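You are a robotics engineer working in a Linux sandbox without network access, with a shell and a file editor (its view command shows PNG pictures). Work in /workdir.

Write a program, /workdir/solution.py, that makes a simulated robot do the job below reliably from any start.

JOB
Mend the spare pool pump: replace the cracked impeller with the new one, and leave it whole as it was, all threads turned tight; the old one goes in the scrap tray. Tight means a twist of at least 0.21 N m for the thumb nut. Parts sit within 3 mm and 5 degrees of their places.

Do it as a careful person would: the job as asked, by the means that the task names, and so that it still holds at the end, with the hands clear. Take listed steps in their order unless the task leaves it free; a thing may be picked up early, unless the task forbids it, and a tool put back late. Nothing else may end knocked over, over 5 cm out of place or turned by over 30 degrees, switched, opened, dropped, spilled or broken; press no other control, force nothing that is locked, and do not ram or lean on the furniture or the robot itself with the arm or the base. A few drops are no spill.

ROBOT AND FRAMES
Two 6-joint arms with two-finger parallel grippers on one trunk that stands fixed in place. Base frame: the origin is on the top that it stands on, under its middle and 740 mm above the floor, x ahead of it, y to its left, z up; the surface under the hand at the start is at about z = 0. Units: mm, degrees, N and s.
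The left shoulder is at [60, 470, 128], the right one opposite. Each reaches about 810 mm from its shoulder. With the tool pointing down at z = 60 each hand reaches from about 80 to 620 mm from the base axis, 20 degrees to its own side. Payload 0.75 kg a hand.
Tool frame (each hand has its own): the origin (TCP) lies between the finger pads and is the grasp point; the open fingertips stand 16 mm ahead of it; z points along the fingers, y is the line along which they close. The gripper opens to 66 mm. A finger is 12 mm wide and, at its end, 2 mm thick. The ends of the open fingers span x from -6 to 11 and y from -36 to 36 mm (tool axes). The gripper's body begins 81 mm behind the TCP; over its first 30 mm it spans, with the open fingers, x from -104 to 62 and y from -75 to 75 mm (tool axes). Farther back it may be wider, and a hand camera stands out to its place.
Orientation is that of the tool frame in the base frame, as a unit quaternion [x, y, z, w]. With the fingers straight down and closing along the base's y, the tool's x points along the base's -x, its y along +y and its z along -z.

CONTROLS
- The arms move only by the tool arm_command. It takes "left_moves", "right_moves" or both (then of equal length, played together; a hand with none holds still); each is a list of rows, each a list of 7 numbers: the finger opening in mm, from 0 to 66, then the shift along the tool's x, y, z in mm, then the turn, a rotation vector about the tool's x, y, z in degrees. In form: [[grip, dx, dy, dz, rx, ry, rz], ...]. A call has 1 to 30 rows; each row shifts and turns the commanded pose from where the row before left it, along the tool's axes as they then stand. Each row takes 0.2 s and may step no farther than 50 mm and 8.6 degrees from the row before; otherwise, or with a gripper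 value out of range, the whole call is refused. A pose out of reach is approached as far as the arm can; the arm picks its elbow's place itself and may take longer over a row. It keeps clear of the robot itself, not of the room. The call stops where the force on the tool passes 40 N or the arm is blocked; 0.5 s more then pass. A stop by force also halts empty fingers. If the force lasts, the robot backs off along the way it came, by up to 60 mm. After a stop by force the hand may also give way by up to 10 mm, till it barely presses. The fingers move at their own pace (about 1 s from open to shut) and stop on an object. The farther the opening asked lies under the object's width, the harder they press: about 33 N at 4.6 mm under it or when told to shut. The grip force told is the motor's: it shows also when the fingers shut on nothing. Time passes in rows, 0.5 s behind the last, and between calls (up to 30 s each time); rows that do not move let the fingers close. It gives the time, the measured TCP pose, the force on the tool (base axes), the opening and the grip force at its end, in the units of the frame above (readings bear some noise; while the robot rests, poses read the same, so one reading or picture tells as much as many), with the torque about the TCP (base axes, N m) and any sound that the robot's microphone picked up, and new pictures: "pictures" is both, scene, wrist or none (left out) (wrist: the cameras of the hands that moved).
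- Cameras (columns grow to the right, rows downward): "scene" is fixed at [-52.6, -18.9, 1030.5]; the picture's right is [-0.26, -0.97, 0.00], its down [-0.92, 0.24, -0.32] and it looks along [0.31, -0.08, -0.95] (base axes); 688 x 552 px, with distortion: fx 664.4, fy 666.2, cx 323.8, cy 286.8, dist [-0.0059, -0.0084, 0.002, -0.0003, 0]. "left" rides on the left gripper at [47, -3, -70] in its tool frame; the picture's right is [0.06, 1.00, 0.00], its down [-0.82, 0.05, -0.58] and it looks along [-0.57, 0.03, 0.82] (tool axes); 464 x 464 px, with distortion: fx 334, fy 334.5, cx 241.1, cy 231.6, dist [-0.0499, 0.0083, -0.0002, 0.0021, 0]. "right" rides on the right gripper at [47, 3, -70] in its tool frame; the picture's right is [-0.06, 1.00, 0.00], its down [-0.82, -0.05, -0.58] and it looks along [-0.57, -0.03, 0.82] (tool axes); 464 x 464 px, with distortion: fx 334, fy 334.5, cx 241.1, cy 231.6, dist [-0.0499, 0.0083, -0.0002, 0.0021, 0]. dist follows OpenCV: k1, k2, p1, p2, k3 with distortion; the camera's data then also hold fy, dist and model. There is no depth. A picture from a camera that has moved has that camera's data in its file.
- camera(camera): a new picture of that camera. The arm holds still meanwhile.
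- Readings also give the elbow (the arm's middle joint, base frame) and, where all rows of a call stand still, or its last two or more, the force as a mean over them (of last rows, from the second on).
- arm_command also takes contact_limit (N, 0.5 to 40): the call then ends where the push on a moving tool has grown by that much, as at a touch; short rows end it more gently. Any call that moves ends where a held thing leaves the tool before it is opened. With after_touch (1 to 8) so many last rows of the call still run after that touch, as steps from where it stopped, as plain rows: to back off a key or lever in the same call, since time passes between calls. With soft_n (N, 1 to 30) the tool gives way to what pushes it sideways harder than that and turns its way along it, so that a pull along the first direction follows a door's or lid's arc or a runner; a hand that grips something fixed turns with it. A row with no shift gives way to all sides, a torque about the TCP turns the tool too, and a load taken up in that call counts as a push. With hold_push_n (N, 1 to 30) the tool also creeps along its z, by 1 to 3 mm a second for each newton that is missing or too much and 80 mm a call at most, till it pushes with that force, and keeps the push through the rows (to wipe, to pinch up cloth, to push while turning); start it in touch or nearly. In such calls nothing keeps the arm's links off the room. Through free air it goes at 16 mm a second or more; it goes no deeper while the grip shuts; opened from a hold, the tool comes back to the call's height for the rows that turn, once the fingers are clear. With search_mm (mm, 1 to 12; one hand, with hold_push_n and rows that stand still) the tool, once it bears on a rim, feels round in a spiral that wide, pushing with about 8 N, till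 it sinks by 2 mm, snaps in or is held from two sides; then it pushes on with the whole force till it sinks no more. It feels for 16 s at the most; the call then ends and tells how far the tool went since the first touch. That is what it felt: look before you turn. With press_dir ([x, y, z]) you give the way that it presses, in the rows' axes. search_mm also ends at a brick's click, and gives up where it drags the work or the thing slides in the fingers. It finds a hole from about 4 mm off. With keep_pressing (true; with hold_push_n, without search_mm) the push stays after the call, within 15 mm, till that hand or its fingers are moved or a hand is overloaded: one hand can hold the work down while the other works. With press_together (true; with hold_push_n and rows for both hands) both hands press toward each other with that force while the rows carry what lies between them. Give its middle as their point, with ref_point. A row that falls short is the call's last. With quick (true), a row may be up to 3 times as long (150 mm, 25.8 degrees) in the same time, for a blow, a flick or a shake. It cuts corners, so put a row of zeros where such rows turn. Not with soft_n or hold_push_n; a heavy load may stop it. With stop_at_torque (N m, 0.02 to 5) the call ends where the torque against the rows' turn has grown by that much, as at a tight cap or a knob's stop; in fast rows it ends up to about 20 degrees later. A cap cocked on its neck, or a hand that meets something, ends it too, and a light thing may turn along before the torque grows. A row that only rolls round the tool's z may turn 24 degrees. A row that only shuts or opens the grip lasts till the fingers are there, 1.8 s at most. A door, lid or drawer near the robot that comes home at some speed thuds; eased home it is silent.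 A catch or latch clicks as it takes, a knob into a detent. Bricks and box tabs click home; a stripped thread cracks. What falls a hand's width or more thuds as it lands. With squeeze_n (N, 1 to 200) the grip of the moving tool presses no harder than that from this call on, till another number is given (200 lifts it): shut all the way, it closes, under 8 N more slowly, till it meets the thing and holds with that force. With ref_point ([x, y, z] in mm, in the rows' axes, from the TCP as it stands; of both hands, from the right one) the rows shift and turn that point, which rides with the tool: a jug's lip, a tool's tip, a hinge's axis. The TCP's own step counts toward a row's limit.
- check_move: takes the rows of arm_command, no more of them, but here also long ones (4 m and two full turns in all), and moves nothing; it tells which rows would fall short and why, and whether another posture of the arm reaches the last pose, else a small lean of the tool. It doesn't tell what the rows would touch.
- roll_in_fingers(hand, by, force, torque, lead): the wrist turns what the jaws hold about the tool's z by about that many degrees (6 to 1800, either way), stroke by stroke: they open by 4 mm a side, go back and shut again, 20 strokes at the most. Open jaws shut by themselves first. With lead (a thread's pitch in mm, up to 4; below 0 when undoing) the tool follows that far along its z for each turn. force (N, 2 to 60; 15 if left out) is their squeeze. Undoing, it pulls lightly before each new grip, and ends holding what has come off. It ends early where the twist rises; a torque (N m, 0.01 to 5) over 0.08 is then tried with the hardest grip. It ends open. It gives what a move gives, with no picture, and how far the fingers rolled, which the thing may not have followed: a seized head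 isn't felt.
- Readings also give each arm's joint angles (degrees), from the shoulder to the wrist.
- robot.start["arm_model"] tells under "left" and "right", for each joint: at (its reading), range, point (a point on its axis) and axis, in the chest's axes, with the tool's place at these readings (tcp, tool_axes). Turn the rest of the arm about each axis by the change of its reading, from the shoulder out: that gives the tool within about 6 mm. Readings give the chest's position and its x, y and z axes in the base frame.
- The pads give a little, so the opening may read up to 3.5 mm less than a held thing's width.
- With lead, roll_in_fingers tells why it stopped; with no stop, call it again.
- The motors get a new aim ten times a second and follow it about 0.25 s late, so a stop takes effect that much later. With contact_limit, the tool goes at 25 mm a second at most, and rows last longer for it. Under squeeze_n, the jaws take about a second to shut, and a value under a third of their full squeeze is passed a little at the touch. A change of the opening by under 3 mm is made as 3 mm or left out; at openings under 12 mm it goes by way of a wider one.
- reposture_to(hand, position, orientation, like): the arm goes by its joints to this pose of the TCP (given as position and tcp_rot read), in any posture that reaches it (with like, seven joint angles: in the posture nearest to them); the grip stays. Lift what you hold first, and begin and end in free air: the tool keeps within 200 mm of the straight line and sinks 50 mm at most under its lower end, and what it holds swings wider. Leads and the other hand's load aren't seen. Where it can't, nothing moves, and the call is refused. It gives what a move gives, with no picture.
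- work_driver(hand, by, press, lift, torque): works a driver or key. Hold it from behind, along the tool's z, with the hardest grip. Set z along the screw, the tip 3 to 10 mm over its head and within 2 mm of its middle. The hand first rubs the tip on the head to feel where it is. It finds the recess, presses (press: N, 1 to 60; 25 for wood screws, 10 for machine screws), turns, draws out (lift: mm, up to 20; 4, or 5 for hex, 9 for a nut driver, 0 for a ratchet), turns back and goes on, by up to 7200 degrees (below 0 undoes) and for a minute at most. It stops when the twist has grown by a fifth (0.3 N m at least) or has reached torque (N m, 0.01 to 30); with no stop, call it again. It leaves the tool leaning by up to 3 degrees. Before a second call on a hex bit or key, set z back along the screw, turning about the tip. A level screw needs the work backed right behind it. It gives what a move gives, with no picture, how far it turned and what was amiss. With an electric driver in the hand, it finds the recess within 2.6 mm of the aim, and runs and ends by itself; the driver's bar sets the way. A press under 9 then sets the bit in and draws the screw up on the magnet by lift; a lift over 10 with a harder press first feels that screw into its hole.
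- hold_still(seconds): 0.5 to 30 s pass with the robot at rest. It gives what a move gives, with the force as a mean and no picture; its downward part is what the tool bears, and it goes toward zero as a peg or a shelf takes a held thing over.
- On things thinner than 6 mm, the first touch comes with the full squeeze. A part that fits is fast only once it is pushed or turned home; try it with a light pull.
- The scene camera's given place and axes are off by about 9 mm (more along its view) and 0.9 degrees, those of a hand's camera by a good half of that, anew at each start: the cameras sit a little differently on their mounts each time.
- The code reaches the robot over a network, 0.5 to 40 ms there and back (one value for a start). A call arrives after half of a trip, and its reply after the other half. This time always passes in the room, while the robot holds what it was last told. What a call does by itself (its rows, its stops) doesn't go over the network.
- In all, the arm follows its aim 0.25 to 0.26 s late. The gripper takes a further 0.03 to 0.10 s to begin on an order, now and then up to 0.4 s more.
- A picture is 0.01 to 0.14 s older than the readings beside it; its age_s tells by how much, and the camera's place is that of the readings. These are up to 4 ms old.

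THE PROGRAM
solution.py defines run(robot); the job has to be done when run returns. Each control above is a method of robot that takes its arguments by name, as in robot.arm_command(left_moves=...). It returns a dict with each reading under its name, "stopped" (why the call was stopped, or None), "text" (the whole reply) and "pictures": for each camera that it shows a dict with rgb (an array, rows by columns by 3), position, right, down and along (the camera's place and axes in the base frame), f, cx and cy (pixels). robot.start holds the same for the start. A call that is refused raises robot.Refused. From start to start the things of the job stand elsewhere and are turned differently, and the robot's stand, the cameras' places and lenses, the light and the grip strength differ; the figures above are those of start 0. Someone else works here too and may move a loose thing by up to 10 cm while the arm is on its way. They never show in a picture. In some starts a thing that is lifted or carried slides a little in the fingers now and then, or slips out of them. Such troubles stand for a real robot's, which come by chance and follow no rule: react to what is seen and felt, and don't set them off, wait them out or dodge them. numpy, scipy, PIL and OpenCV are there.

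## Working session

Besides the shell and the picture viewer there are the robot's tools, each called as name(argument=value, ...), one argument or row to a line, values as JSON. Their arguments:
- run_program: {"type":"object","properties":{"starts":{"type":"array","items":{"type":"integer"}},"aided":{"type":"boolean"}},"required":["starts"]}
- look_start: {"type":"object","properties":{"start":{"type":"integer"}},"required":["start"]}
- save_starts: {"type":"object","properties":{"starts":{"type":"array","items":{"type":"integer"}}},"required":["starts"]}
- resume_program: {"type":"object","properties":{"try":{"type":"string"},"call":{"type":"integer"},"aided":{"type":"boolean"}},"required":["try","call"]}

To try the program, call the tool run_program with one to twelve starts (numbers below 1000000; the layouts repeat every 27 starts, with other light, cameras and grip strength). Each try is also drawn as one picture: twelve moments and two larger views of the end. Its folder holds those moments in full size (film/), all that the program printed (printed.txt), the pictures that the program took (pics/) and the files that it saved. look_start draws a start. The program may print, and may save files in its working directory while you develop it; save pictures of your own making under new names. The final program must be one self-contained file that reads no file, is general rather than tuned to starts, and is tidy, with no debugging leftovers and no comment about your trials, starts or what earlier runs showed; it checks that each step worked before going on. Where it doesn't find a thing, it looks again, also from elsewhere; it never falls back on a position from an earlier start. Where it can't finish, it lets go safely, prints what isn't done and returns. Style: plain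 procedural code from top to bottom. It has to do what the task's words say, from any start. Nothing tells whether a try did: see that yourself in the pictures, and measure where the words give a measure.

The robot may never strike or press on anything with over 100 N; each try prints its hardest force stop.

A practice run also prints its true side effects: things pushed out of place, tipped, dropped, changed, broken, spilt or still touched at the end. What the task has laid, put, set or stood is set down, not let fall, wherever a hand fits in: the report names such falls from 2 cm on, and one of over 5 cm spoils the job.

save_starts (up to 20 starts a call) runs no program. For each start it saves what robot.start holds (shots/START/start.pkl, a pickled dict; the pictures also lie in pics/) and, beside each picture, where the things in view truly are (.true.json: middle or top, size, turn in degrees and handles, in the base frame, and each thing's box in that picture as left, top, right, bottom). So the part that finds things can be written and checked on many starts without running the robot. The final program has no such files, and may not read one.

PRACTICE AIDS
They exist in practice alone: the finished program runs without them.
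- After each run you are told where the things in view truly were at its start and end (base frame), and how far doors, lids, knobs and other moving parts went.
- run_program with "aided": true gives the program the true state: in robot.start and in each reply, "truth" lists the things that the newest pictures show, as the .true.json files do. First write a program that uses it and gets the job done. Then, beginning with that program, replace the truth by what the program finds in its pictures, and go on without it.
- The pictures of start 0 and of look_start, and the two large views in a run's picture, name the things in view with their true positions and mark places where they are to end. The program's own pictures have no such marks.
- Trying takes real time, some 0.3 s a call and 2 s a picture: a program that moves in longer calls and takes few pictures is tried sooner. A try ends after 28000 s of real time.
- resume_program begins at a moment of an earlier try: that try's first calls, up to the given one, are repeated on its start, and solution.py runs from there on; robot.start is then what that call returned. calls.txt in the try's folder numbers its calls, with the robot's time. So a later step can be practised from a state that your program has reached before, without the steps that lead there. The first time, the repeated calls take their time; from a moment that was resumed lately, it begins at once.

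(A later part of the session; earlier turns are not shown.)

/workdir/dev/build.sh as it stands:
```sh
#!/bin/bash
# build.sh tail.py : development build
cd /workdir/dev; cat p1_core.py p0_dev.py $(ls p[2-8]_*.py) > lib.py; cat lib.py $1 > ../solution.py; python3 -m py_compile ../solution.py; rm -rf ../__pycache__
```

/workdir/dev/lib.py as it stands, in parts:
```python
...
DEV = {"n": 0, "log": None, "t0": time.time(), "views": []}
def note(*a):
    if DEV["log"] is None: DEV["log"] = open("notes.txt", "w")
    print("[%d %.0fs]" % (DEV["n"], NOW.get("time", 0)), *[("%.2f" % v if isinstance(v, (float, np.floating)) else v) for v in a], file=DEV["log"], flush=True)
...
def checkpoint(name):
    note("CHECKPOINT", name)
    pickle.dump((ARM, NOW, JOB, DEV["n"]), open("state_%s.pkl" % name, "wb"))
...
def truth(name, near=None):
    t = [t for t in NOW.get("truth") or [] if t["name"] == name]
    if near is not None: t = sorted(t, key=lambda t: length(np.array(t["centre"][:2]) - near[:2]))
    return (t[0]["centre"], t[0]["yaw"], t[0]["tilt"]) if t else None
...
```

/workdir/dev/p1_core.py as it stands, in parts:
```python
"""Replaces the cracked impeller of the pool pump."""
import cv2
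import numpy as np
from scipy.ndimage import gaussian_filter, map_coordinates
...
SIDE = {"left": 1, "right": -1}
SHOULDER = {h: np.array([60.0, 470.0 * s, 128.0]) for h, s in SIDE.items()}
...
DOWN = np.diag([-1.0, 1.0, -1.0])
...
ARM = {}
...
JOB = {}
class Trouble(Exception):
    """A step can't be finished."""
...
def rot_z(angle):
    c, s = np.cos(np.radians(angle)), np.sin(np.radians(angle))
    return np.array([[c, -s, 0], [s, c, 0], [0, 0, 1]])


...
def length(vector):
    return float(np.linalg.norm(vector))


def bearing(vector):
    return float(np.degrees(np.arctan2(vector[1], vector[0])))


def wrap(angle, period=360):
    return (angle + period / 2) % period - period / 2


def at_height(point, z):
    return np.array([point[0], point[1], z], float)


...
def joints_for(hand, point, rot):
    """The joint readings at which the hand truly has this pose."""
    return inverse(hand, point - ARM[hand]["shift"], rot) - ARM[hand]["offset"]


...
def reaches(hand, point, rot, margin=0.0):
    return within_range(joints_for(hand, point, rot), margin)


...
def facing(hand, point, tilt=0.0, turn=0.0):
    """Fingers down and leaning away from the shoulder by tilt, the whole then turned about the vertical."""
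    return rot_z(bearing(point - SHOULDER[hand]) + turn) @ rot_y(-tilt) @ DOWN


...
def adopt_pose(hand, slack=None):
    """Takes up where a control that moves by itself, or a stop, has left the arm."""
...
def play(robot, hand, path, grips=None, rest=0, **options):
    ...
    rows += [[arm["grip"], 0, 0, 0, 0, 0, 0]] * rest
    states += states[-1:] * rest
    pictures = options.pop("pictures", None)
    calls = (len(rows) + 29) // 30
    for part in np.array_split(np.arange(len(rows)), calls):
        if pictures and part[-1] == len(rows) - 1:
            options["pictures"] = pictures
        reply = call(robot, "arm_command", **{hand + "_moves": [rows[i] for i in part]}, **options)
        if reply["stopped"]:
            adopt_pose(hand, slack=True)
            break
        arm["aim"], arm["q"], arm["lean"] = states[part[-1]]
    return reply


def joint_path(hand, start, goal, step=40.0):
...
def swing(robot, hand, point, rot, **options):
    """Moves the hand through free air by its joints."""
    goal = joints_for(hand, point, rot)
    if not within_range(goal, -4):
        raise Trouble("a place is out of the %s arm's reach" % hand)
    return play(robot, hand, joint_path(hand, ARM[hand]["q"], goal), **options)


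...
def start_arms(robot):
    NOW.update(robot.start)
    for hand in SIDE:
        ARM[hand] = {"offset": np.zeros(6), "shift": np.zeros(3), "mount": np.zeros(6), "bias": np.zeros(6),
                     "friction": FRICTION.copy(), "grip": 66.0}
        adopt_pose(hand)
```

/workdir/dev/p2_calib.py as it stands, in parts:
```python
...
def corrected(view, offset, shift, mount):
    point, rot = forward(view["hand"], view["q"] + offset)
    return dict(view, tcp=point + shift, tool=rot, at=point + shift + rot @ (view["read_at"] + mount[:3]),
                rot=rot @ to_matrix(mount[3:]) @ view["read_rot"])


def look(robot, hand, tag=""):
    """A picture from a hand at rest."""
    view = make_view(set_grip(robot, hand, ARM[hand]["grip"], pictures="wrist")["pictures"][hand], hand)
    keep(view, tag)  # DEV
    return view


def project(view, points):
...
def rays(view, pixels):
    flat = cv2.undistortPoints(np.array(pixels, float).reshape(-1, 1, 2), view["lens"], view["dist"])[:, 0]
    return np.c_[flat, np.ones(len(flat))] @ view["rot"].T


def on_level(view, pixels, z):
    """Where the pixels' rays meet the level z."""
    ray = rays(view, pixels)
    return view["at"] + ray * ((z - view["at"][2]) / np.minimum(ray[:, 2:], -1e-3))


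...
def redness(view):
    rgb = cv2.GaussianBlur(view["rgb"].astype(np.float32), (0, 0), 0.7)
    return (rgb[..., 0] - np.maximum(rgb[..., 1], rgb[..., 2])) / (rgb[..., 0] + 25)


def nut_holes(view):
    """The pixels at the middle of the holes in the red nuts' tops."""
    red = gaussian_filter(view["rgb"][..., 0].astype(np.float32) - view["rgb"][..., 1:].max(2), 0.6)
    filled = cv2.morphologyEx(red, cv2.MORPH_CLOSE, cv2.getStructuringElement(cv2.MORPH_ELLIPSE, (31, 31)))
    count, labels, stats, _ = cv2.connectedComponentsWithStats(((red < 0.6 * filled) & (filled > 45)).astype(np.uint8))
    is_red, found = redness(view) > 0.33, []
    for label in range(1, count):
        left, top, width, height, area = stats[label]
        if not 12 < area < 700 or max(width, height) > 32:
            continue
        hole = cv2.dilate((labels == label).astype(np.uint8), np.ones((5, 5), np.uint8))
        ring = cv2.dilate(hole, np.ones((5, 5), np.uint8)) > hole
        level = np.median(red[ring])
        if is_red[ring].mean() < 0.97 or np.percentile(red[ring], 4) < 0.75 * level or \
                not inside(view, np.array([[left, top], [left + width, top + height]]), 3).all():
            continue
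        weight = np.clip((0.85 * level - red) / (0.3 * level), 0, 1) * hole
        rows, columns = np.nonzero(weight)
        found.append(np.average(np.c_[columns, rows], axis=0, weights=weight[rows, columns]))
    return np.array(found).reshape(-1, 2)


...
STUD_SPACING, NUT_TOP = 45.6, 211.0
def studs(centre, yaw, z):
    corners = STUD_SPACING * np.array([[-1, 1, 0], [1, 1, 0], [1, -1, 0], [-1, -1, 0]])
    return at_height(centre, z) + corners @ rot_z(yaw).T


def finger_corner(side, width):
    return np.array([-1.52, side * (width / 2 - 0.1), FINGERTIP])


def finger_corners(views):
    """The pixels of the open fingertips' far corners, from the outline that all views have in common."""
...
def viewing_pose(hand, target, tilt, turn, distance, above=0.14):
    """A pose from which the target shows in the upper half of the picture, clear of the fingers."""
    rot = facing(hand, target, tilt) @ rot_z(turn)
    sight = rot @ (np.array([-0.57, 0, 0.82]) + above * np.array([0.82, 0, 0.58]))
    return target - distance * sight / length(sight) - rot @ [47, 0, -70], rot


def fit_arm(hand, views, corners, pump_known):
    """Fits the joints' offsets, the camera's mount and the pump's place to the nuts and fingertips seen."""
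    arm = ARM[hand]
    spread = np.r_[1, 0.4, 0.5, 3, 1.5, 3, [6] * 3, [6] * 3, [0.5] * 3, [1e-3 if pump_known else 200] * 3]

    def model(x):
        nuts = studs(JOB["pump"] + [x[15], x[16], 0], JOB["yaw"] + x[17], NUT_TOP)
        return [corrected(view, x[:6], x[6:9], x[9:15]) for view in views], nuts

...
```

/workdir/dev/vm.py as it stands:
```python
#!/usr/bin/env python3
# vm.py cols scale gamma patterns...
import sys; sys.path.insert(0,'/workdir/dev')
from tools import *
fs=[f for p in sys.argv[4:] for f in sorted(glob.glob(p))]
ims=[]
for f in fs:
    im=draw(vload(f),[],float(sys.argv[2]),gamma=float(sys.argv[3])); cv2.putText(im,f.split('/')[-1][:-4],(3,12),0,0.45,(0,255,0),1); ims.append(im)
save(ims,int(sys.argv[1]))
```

```bash
cd /workdir/dev; python3 - <<'E'
import re
s=open('p1_core.py').read()
s=s.replace('''        if reply["stopped"]:
            adopt_pose(hand, slack=True)
            break
        arm["aim"], arm["q"], arm["lean"] = states[part[-1]]
''','''        if reply["stopped"]:
            adopt_pose(hand, slack=True)
            break
        arm["aim"], arm["q"], arm["lean"] = states[part[-1]]
        if "out of reach" in reply["text"]:
            adopt_pose(hand)
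''')
open('p1_core.py','w').write(s)

s=open('p2_calib.py').read()
s=s.replace('''def nut_holes(view):''','''def red_patches(view, z):
    """The pixels at the middle of the red patches that would be of a nut's size on the level z."""
    _, _, stats, middles = cv2.connectedComponentsWithStats((redness(view) > 0.33).astype(np.uint8))
    areas = stats[:, 4] * ((on_level(view, middles, z) - view["at"]) @ view["rot"][:, 2] / view["lens"][0, 0]) ** 2
    return middles[(areas > 250) & (areas < 1800)]


def nut_holes(view):''')
s=s.replace('''    ray = rays(view, pixels)
    return view["at"]''','''    ray = rays(view, pixels) if len(pixels) else np.zeros((0, 3))
    return view["at"]''')
i=s.index('def fit_arm')
s=s[:i]+'''def overhead_pose(hand, spot, z):
    """A pose from which the camera looks straight down, over the spot or as near to it as the arm gets."""
    for share in np.linspace(1, 0.3, 36):
        point = at_height(SHOULDER[hand][:2] + share * (spot[:2] - SHOULDER[hand][:2]), z)
        rot = facing(hand, point, 35) @ rot_z(160 * SIDE[hand])
        if reaches(hand, point, rot, 2):
            break
    return point, rot


def find_pump(robot, hand):
    """Looks down from place after place for four red nuts in a square; gives the view, their middle and turn."""
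    spots = [np.array([x, y * SIDE[hand]], float) for x, y in ((300, 60), (400, 180), (200, -60), (420, -60), (220, 250))]
    for spot in ([JOB["pump"]] if "pump" in JOB else []) + spots:
        swing(robot, hand, *overhead_pose(hand, spot, 390))
        view = look(robot, hand, "pump")
        view["holes"] = red_patches(view, NUT_TOP - 3)
        found = on_level(view, view["holes"], NUT_TOP)
        for one, other in combinations(found, 2):
            centre, yaw = at_height((one + other) / 2, 0), wrap(bearing(one - other) - 45, 90)
            if np.linalg.norm(found[:, None] - studs(centre, yaw, NUT_TOP), axis=2).min(0).max() < 16:
                return view, centre, yaw
    raise Trouble("the %s hand's camera doesn't find the pump" % hand)


def paired(view, nuts, slack, gate):
    """Which nuts a view's holes belong to, if all of them may be off together by slack; and their pixels."""
    gaps = nuts - on_level(view, view["holes"], NUT_TOP)[:, None]
    shifts = sorted([np.zeros(3)] + [gap for gap in gaps.reshape(-1, 3) if length(gap) < slack], key=length)
    gaps = max((np.linalg.norm(gaps - shift, axis=2) for shift in shifts), key=lambda rest: np.sum(rest < gate))
    near = gaps.min(1) < gate
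    return gaps.argmin(1)[near], view["holes"][near]


def fit_arm(hand, views, corners, pump_known):
    """Fits the joints' offsets, the camera's mount and the pump's place to the nuts and fingertips seen."""
    arm = ARM[hand]
    spread = np.r_[1, 0.4, 0.5, 3, 1.5, 3, [6] * 3, [6] * 3, [0.5] * 3, [1e-3 if pump_known else 200] * 3]

    def model(x):
        nuts = studs(JOB["pump"] + [x[15], x[16], 0], JOB["yaw"] + x[17], NUT_TOP)
        return [corrected(view, x[:6], x[6:9], x[9:15]) for view in views], nuts

    def misses(x, pairs):
        seen, nuts = model(x)
        out = [(project(view, nuts[which]) - pixels).ravel() for view, (which, pixels) in zip(seen, pairs)]
        if corners is not None:
            tips = np.array([finger_corner(side, views[0]["opening"]) for side in (-1, 1)])
            out.append((project(seen[0], seen[0]["tcp"] + tips @ seen[0]["tool"].T) - corners).ravel())
        return np.concatenate(out + [0.3 * x / spread])

    x = np.r_[arm["offset"], arm["shift"], arm["mount"], 0, 0, 0]
    for slack, gate, scale in ((100 if len(views) == 1 else 60, 20, 8), (0, 12, 1), (0, 3, 0.4)):
        seen, nuts = model(x)
        pairs = [paired(view, nuts, slack, gate) for view in seen]
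        x = least_squares(misses, x, args=(pairs,), loss="soft_l1", f_scale=scale, x_scale=np.minimum(spread, 5)).x
    count = sum(len(which) for which, _ in pairs)
    rest = misses(x, pairs)[:-len(x)]
    note("fit", hand, count, "off", x[:6], "shift", x[6:9], "mount", x[9:15], "pump", x[15:], "med", np.median(np.abs(rest)), "max", np.abs(rest).max(initial=0), "tips", rest[-4:])  # DEV
    arm["offset"], arm["shift"], arm["mount"] = x[:6], x[6:9], x[9:15]
    JOB["pump"], JOB["yaw"] = JOB["pump"] + [x[15], x[16], 0], JOB["yaw"] + x[17]
    return count, float(np.median(np.abs(rest))) if count else 99.0


def calibrate(robot, hand):
    """Looks at the four nuts from several sides and learns where this hand and its camera truly are."""
    pump_known = "pump" in JOB
    view, centre, yaw = find_pump(robot, hand)
    if not pump_known:
        JOB["pump"], JOB["yaw"] = centre, yaw
    fit_arm(hand, [view], None, pump_known)
    views = [dict(view, holes=nut_holes(view))]
    for tilt, turn, distance in ((10, 110, 220), (22, 55, 190), (0, 35, 175), (28, 0, 180), (0, -35, 175),
                                 (22, -55, 190), (5, -100, 190), (10, 0, 200), (5, 90, 180)):
        for extra in np.arange(0, 50, 2.5):
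            point, rot = viewing_pose(hand, at_height(JOB["pump"], NUT_TOP), tilt + extra, turn * SIDE[hand], distance)
            point[2] = max(point[2], 270)
            if reaches(hand, point, rot, 2):
                swing(robot, hand, point, rot)
                view = look(robot, hand, "calib")
                views.append(dict(view, holes=nut_holes(view)))
                break
        if len(views) in (2, 4):
            fit_arm(hand, views, None, pump_known)
    count, rest = fit_arm(hand, views, finger_corners(views), pump_known)
    if count < 14 or rest > 0.8:
        raise Trouble("the %s hand's camera can't make out the nuts" % hand)
'''
open('p2_calib.py','w').write(s)
s=open('p1_core.py').read()
s=s.replace('import cv2\n','from itertools import combinations\n\nimport cv2\n',1)
open('p1_core.py','w').write(s)
E
cat > t10.py <<'E'
def go_home(robot, hand):
    swing(robot, hand, np.array([300.0, 470 * SIDE[hand], 330]), DOWN)
def run(robot):
    start_arms(robot)
    go_home(robot,'right')
    for h in SIDE:
        calibrate(robot,h)
        note('pump',JOB['pump'],JOB['yaw'],truth('pump diffuser'),truth('pump housing'))
        for x,y in ((340,40),(190,40),(200,250),(360,330)):
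            swing(robot,h,*overhead_pose(h,np.array([x,y*SIDE[h]],float),320)); look(robot,h,'survey_'+h)
        go_home(robot,h)
    checkpoint('surveyed')
E
./build.sh t10.py; python3 - <<'E'
import sys; sys.path.insert(0,'/workdir/dev')
from tools import *
for h in SIDE: ARM[h]={"offset": np.zeros(6), "shift": np.zeros(3)}
for h in SIDE:
  for x,y,z in ((300,60,390),(348,-106,390),(340,40,320),(190,40,320),(200,250,320),(360,330,320)):
    p,R=overhead_pose(h,np.array([x,y*SIDE[h]],float),z); print(h,p,joints_for(h,p,R),reaches(h,p,R))
E
```

```text
left [300.  60. 390.] [  59.66    6.28   57.2     0.     81.52 -160.  ] True
left [296.16  -2.32 390.  ] [  63.43   21.43   34.48   -0.     89.09 -160.  ] True
left [340.  40. 320.] [  56.93    9.16   67.55   -0.     68.29 -160.  ] True
left [190.  40. 320.] [  73.18   -3.87   83.83    0.     65.04 -160.  ] True
left [200. 250. 320.] [  57.53  -38.83  112.47    0.     71.36 -160.  ] True
left [360. 330. 320.] [  25.02  -25.92  104.44   -0.     66.48 -160.  ] True
right [300. -60. 390.] [  59.66    6.28   57.2     0.     81.52 -160.  ] True
right [296.16   2.32 390.  ] [  63.43   21.43   34.48   -0.     89.09 -160.  ] True
right [340. -40. 320.] [  56.93    9.16   67.55   -0.     68.29 -160.  ] True
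right [190. -40. 320.] [  73.18   -3.87   83.83    0.     65.04 -160.  ] True
right [ 200. -250.  320.] [  57.53  -38.83  112.47    0.     71.36 -160.  ] True
right [ 360. -330.  320.] [  25.02  -25.92  104.44   -0.     66.48 -160.  ] True
```

run_program(
  starts=[1,2,5,6,15,23],
  aided=true,
)

```text
start 1: the program ran to its end; ended at 115 s after 63 calls; force stops 0; side effects: none; picture: runs/020_start1/film.png
truly, at the start (base frame, mm): new impeller middle [200.0, 110.0, 16.0], turned 84.0 degrees; pump diffuser middle [348.0, 106.0, 161.0], turned -90.0 degrees; pump housing middle [334.0, 106.0, 181.0], turned -90.0 degrees; thumb nut middle [303.0, 152.0, 202.0], turned -90.0 degrees; thumb nut middle [394.0, 152.0, 202.0], turned -90.0 degrees; thumb nut middle [303.0, 61.0, 202.0], turned -90.0 degrees; thumb nut middle [394.0, 61.0, 202.0], turned -90.0 degrees; spare scrap top [328.0, -244.0, 4.0], turned -90.0 degrees; scrap tray middle [328.0, -244.0, 15.0], turned -90.0 degrees
truly, at the end (base frame, mm): new impeller middle [200.0, 110.0, 16.0], turned 84.0 degrees; pump diffuser middle [348.0, 106.0, 161.0], turned -90.0 degrees; pump housing middle [334.0, 106.0, 181.0], turned -90.0 degrees; thumb nut middle [303.0, 152.0, 202.0], turned -90.0 degrees; thumb nut middle [394.0, 152.0, 202.0], turned -90.0 degrees; thumb nut middle [303.0, 61.0, 202.0], turned -90.0 degrees; thumb nut middle [394.0, 61.0, 202.0], turned -90.0 degrees; spare scrap top [328.0, -244.0, 4.0], turned -90.0 degrees; scrap tray middle [328.0, -244.0, 15.0], turned -90.0 degrees

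start 2: the program ran to its end; ended at 123 s after 67 calls; force stops 0; side effects: none; picture: runs/020_start2/film.png
truly, at the start (base frame, mm): new impeller middle [264.0, -77.0, 16.0], turned -75.0 degrees; pump housing middle [370.0, 71.0, 181.0], turned -90.0 degrees; thumb nut middle [338.0, 116.0, 202.0], turned -90.0 degrees; thumb nut middle [429.0, 116.0, 202.0], turned -90.0 degrees; thumb nut middle [338.0, 25.0, 202.0], turned -90.0 degrees; thumb nut middle [429.0, 25.0, 202.0], turned -90.0 degrees; spare scrap top [363.0, -279.0, 4.0], turned -90.0 degrees; scrap tray middle [363.0, -279.0, 15.0], turned -90.0 degrees; leaflet middle [609.0, -193.0, 133.0], turned -83.0 degrees
truly, at the end (base frame, mm): new impeller middle [264.0, -77.0, 16.0], turned -75.0 degrees; pump housing middle [370.0, 71.0, 181.0], turned -90.0 degrees; thumb nut middle [338.0, 116.0, 202.0], turned -90.0 degrees; thumb nut middle [429.0, 116.0, 202.0], turned -90.0 degrees; thumb nut middle [338.0, 25.0, 202.0], turned -90.0 degrees; thumb nut middle [429.0, 25.0, 202.0], turned -90.0 degrees; spare scrap top [363.0, -279.0, 4.0], turned -90.0 degrees; scrap tray middle [363.0, -279.0, 15.0], turned -90.0 degrees

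start 5: the program ran to its end; ended at 114 s after 64 calls; force stops 0; side effects: none; picture: runs/020_start5/film.png
truly, at the start (base frame, mm): new impeller middle [190.0, -68.0, 16.0], turned -46.0 degrees; pump housing middle [334.0, -35.0, 181.0], turned -90.0 degrees; thumb nut middle [303.0, 10.0, 202.0], turned -90.0 degrees; thumb nut middle [394.0, 10.0, 202.0], turned -90.0 degrees; thumb nut middle [303.0, -81.0, 202.0], turned -90.0 degrees; thumb nut middle [394.0, -81.0, 202.0], turned -90.0 degrees; spare scrap top [328.0, -385.0, 4.0], turned -90.0 degrees; leaflet middle [528.0, -317.0, 133.0], turned -98.0 degrees; scrap tray middle [328.0, -385.0, 15.0], turned -90.0 degrees
truly, at the end (base frame, mm): new impeller middle [190.0, -68.0, 16.0], turned -46.0 degrees; pump housing middle [334.0, -35.0, 181.0], turned -90.0 degrees; thumb nut middle [303.0, 10.0, 202.0], turned -90.0 degrees; thumb nut middle [394.0, 10.0, 202.0], turned -90.0 degrees; thumb nut middle [303.0, -81.0, 202.0], turned -90.0 degrees; thumb nut middle [394.0, -81.0, 202.0], turned -90.0 degrees; spare scrap top [328.0, -385.0, 4.0], turned -90.0 degrees; scrap tray middle [328.0, -385.0, 15.0], turned -90.0 degrees; leaflet middle [528.0, -317.0, 133.0], turned -98.0 degrees

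start 6: the program ran to its end; ended at 114 s after 61 calls; force stops 0; side effects: none; picture: runs/020_start6/film.png
truly, at the start (base frame, mm): new impeller middle [111.0, -115.0, 16.0], turned 162.0 degrees; pump housing middle [264.0, 35.0, 181.0], turned -90.0 degrees; thumb nut middle [232.0, 81.0, 202.0], turned -90.0 degrees; thumb nut middle [323.0, 81.0, 202.0], turned -90.0 degrees; thumb nut middle [232.0, -10.0, 202.0], turned -90.0 degrees; thumb nut middle [323.0, -10.0, 202.0], turned -90.0 degrees; spare scrap top [257.0, -315.0, 4.0], turned -90.0 degrees; leaflet middle [492.0, -287.0, 133.0], turned -82.0 degrees; scrap tray middle [257.0, -315.0, 15.0], turned -90.0 degrees
truly, at the end (base frame, mm): new impeller middle [111.0, -115.0, 16.0], turned 162.0 degrees; pump housing middle [264.0, 35.0, 181.0], turned -90.0 degrees; thumb nut middle [232.0, 81.0, 202.0], turned -90.0 degrees; thumb nut middle [323.0, 81.0, 202.0], turned -90.0 degrees; thumb nut middle [232.0, -10.0, 202.0], turned -90.0 degrees; thumb nut middle [323.0, -10.0, 202.0], turned -90.0 degrees; spare scrap top [257.0, -315.0, 4.0], turned -90.0 degrees; scrap tray middle [257.0, -315.0, 15.0], turned -90.0 degrees; leaflet middle [492.0, -287.0, 133.0], turned -82.0 degrees

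start 15: the program ran to its end; ended at 113 s after 64 calls; force stops 0; side effects: none; picture: runs/020_start15/film.png
truly, at the start (base frame, mm): new impeller middle [196.0, -232.0, 16.0], turned 142.0 degrees; pump diffuser middle [348.0, -35.0, 161.0], turned -90.0 degrees; pump housing middle [334.0, -35.0, 181.0], turned -90.0 degrees; thumb nut middle [303.0, 10.0, 202.0], turned -90.0 degrees; thumb nut middle [394.0, 10.0, 202.0], turned -90.0 degrees; thumb nut middle [303.0, -81.0, 202.0], turned -90.0 degrees; thumb nut middle [394.0, -81.0, 202.0], turned -90.0 degrees; cracked impeller middle [348.0, -35.0, 158.0], turned -90.0 degrees; spare scrap top [328.0, -385.0, 4.0], turned -90.0 degrees; scrap tray middle [328.0, -385.0, 15.0], turned -90.0 degrees; leaflet middle [578.0, -341.0, 133.0], turned -98.0 degrees
truly, at the end (base frame, mm): new impeller middle [196.0, -232.0, 16.0], turned 142.0 degrees; pump diffuser middle [348.0, -35.0, 161.0], turned -90.0 degrees; pump housing middle [334.0, -35.0, 181.0], turned -90.0 degrees; thumb nut middle [303.0, 10.0, 202.0], turned -90.0 degrees; thumb nut middle [394.0, 10.0, 202.0], turned -90.0 degrees; thumb nut middle [303.0, -81.0, 202.0], turned -90.0 degrees; thumb nut middle [394.0, -81.0, 202.0], turned -90.0 degrees; cracked impeller middle [348.0, -35.0, 158.0], turned -90.0 degrees; spare scrap top [328.0, -385.0, 4.0], turned -90.0 degrees; scrap tray middle [328.0, -385.0, 15.0], turned -90.0 degrees; leaflet middle [578.0, -341.0, 133.0], turned -98.0 degrees

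start 23: the program ran to its end; ended at 110 s after 62 calls; force stops 0; side effects: none; picture: runs/020_start23/film.png
truly, at the start (base frame, mm): new impeller middle [185.0, 160.0, 16.0], turned -172.0 degrees; pump housing middle [334.0, 35.0, 181.0], turned -90.0 degrees; thumb nut middle [303.0, 81.0, 202.0], turned -90.0 degrees; thumb nut middle [394.0, 81.0, 202.0], turned -90.0 degrees; thumb nut middle [303.0, -10.0, 202.0], turned -90.0 degrees; thumb nut middle [394.0, -10.0, 202.0], turned -90.0 degrees; spare scrap top [201.0, -197.0, 4.0], turned -150.0 degrees; leaflet middle [578.0, -282.0, 133.0], turned -93.0 degrees; scrap tray middle [201.0, -197.0, 15.0], turned -150.0 degrees
truly, at the end (base frame, mm): new impeller middle [185.0, 160.0, 16.0], turned -172.0 degrees; pump housing middle [334.0, 35.0, 181.0], turned -90.0 degrees; thumb nut middle [303.0, 81.0, 202.0], turned -90.0 degrees; thumb nut middle [394.0, 81.0, 202.0], turned -90.0 degrees; thumb nut middle [303.0, -10.0, 202.0], turned -90.0 degrees; thumb nut middle [394.0, -10.0, 202.0], turned -90.0 degrees; spare scrap top [201.0, -197.0, 4.0], turned -150.0 degrees; leaflet middle [578.0, -282.0, 133.0], turned -93.0 degrees; scrap tray middle [201.0, -197.0, 15.0], turned -150.0 degrees
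```

```bash
cd /workdir; for s in 1 2 5 6 15 23; do echo == $s; grep -E "fit|pump|STOP|TEXT" runs/020_start$s/notes.txt | awk '/fit/{l=$0; if (!/tips \[\]/) last=$0; next} {if(last)print last; last=""; print}' | cut -c1-330; done; python3 dev/vm.py 8 0.52 1.0 'runs/020_start1/views/*survey*' 'runs/020_start2/views/*survey*' 'runs/020_start5/views/*survey*' 'runs/020_start6/views/*survey*' 'runs/020_start15/views/*survey*' 'runs/020_start23/views/*survey*'
```

```text
== 1
[24 41s] fit left 32 off [-0.   -0.2   0.55 -0.8  -2.61 -3.15] shift [ 0.   -0.    0.46] mount [-1.62  8.57 -0.25  0.14  0.39 -0.39] pump [-0.1   0.37  0.04] med 0.14 max 1.58 tips [ 1.58  0.09 -0.01  0.1 ]
[24 41s] pump [355.84 107.74   0.  ] 0.26 ([348.0, 106.0, 161.0], -90.0, 0) ([334.0, 106.0, 181.0], -90.0, 0)
[54 97s] fit right 35 off [ 0.07 -0.21  0.11 -0.83 -1.22 -2.43] shift [ 2.72  4.43 -1.83] mount [-1.34  1.55  0.74 -0.34  0.05 -0.33] pump [-0. -0. -0.] med 0.18 max 1.24 tips [-0.14  0.22 -1.24  0.02]
[54 97s] pump [355.84 107.74   0.  ] 0.26 ([348.0, 106.0, 161.0], -90.0, 0) ([334.0, 106.0, 181.0], -90.0, 0)
== 2
[28 49s] fit left 31 off [-0.    0.    0.36  1.06 -0.18  2.72] shift [ 0.   -0.   -0.77] mount [ 7.   -0.55 -5.61  0.39  0.1  -0.14] pump [-0.95  0.01 -0.15] med 0.16 max 1.63 tips [ 1.63  0.23 -0.48  0.19]
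[28 49s] pump [380.49  68.33   0.  ] -0.25 ([383.0, 71.0, 161.0], -90.0, 0) ([370.0, 71.0, 181.0], -90.0, 0)
[58 105s] fit right 34 off [-0.15 -0.06 -0.01  0.15  1.49  2.83] shift [ 1.37 -0.74 -0.81] mount [-0.89  7.33  0.18 -0.19  0.3   0.4 ] pump [-0.  0. -0.] med 0.12 max 0.78 tips [ 0.04 -0.19  0.78 -0.03]
[58 105s] pump [380.49  68.33   0.  ] -0.25 None ([370.0, 71.0, 181.0], -90.0, 0)
== 5
[22 39s] fit left 33 off [-0.    0.26  0.3   0.33  3.65 -2.46] shift [0.   0.   1.34] mount [-0.4  -4.36  3.5  -0.02  0.48 -0.03] pump [-0.83 -0.27  0.02] med 0.22 max 1.02 tips [ 0.13  0.3  -1.02  0.13]
[22 39s] pump [334.74 -36.83   0.  ] -0.02 ([348.0, -35.0, 161.0], -90.0, 0) ([334.0, -35.0, 181.0], -90.0, 0)
[54 96s] fit right 32 off [-0.77  0.12 -0.07  2.65 -0.84 -2.18] shift [-15.96  -4.75   0.75] mount [-3.01  2.09  5.14  0.53  0.3  -0.32] pump [0. 0. 0.] med 0.16 max 1.65 tips [1.65 0.04 0.31 0.2 ]
[54 96s] pump [334.74 -36.83   0.  ] -0.02 ([348.0, -35.0, 161.0], -90.0, 0) ([334.0, -35.0, 181.0], -90.0, 0)
== 6
[22 40s] fit left 33 off [-0.    0.44 -0.11 -2.88  1.09 -2.31] shift [0.   0.   1.79] mount [-7.28 -1.13 -3.44 -0.46  0.02  0.1 ] pump [-0.83 -1.42 -0.36] med 0.10 max 0.51 tips [ 0.17  0.09 -0.21  0.07]
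[22 40s] pump [281.77  40.29   0.  ] 0.96 ([277.0, 35.0, 161.0], -90.0, 0) ([264.0, 35.0, 181.0], -90.0, 0)
[52 96s] fit right 36 off [ 1.56 -0.2  -0.15 -1.38 -0.05 -3.81] shift [14.67  0.5  -1.04] mount [ 5.77  1.76  6.56  0.13  0.06 -0.68] pump [-0. -0. -0.] med 0.16 max 0.86 tips [ 0.29  0.25 -0.86  0.11]
[52 96s] pump [281.77  40.29   0.  ] 0.96 ([277.0, 35.0, 161.0], -90.0, 0) ([264.0, 35.0, 181.0], -90.0, 0)
== 15
[22 39s] fit left 34 off [ 0.   -0.05  0.23 -0.77 -0.    0.58] shift [ 0.   -0.    0.86] mount [ 2.53 -1.8  -5.06 -0.12  0.17 -0.37] pump [-0.01  0.24  0.1 ] med 0.10 max 0.50 tips [ 0.04 -0.04  0.08 -0.09]
[22 39s] pump [349.8  -33.35   0.  ] 0.25 ([348.0, -35.0, 161.0], -90.0, 0) ([334.0, -35.0, 181.0], -90.0, 0)
[54 95s] fit right 34 off [-0.36  0.31 -0.29  2.28 -0.23 -2.83] shift [ 1.96 -2.61 -0.01] mount [-0.15  5.4   4.12  0.    0.27 -0.04] pump [-0.  0. -0.] med 0.20 max 0.79 tips [ 0.44  0.32 -0.79  0.44]
[54 95s] pump [349.8  -33.35   0.  ] 0.25 ([348.0, -35.0, 161.0], -90.0, 0) ([334.0, -35.0, 181.0], -90.0, 0)
== 23
[22 38s] fit left 32 off [-0.    0.2   0.23 -1.74  0.09  0.41] shift [ 0.   -0.    1.55] mount [ 3.6  -2.04 -5.78 -0.24 -0.22 -0.49] pump [-1.36  1.4  -0.19] med 0.14 max 0.51 tips [-0.11 -0.   -0.1  -0.16]
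[22 38s] pump [351.46  39.49   0.  ] 0.33 ([348.0, 35.0, 161.0], -90.0, 0) ([334.0, 35.0, 181.0], -90.0, 0)
[52 92s] fit right 34 off [-0.32 -0.17 -0.14  2.57  1.7  -2.83] shift [12.91 -1.13 -1.07] mount [-0.83  3.7  -0.64 -0.58  0.43 -0.13] pump [-0.  0. -0.] med 0.16 max 1.95 tips [ 0.14  0.29 -1.95  0.24]
[52 92s] pump [351.46  39.49   0.  ] 0.33 ([348.0, 35.0, 161.0], -90.0, 0) ([334.0, 35.0, 181.0], -90.0, 0)
```

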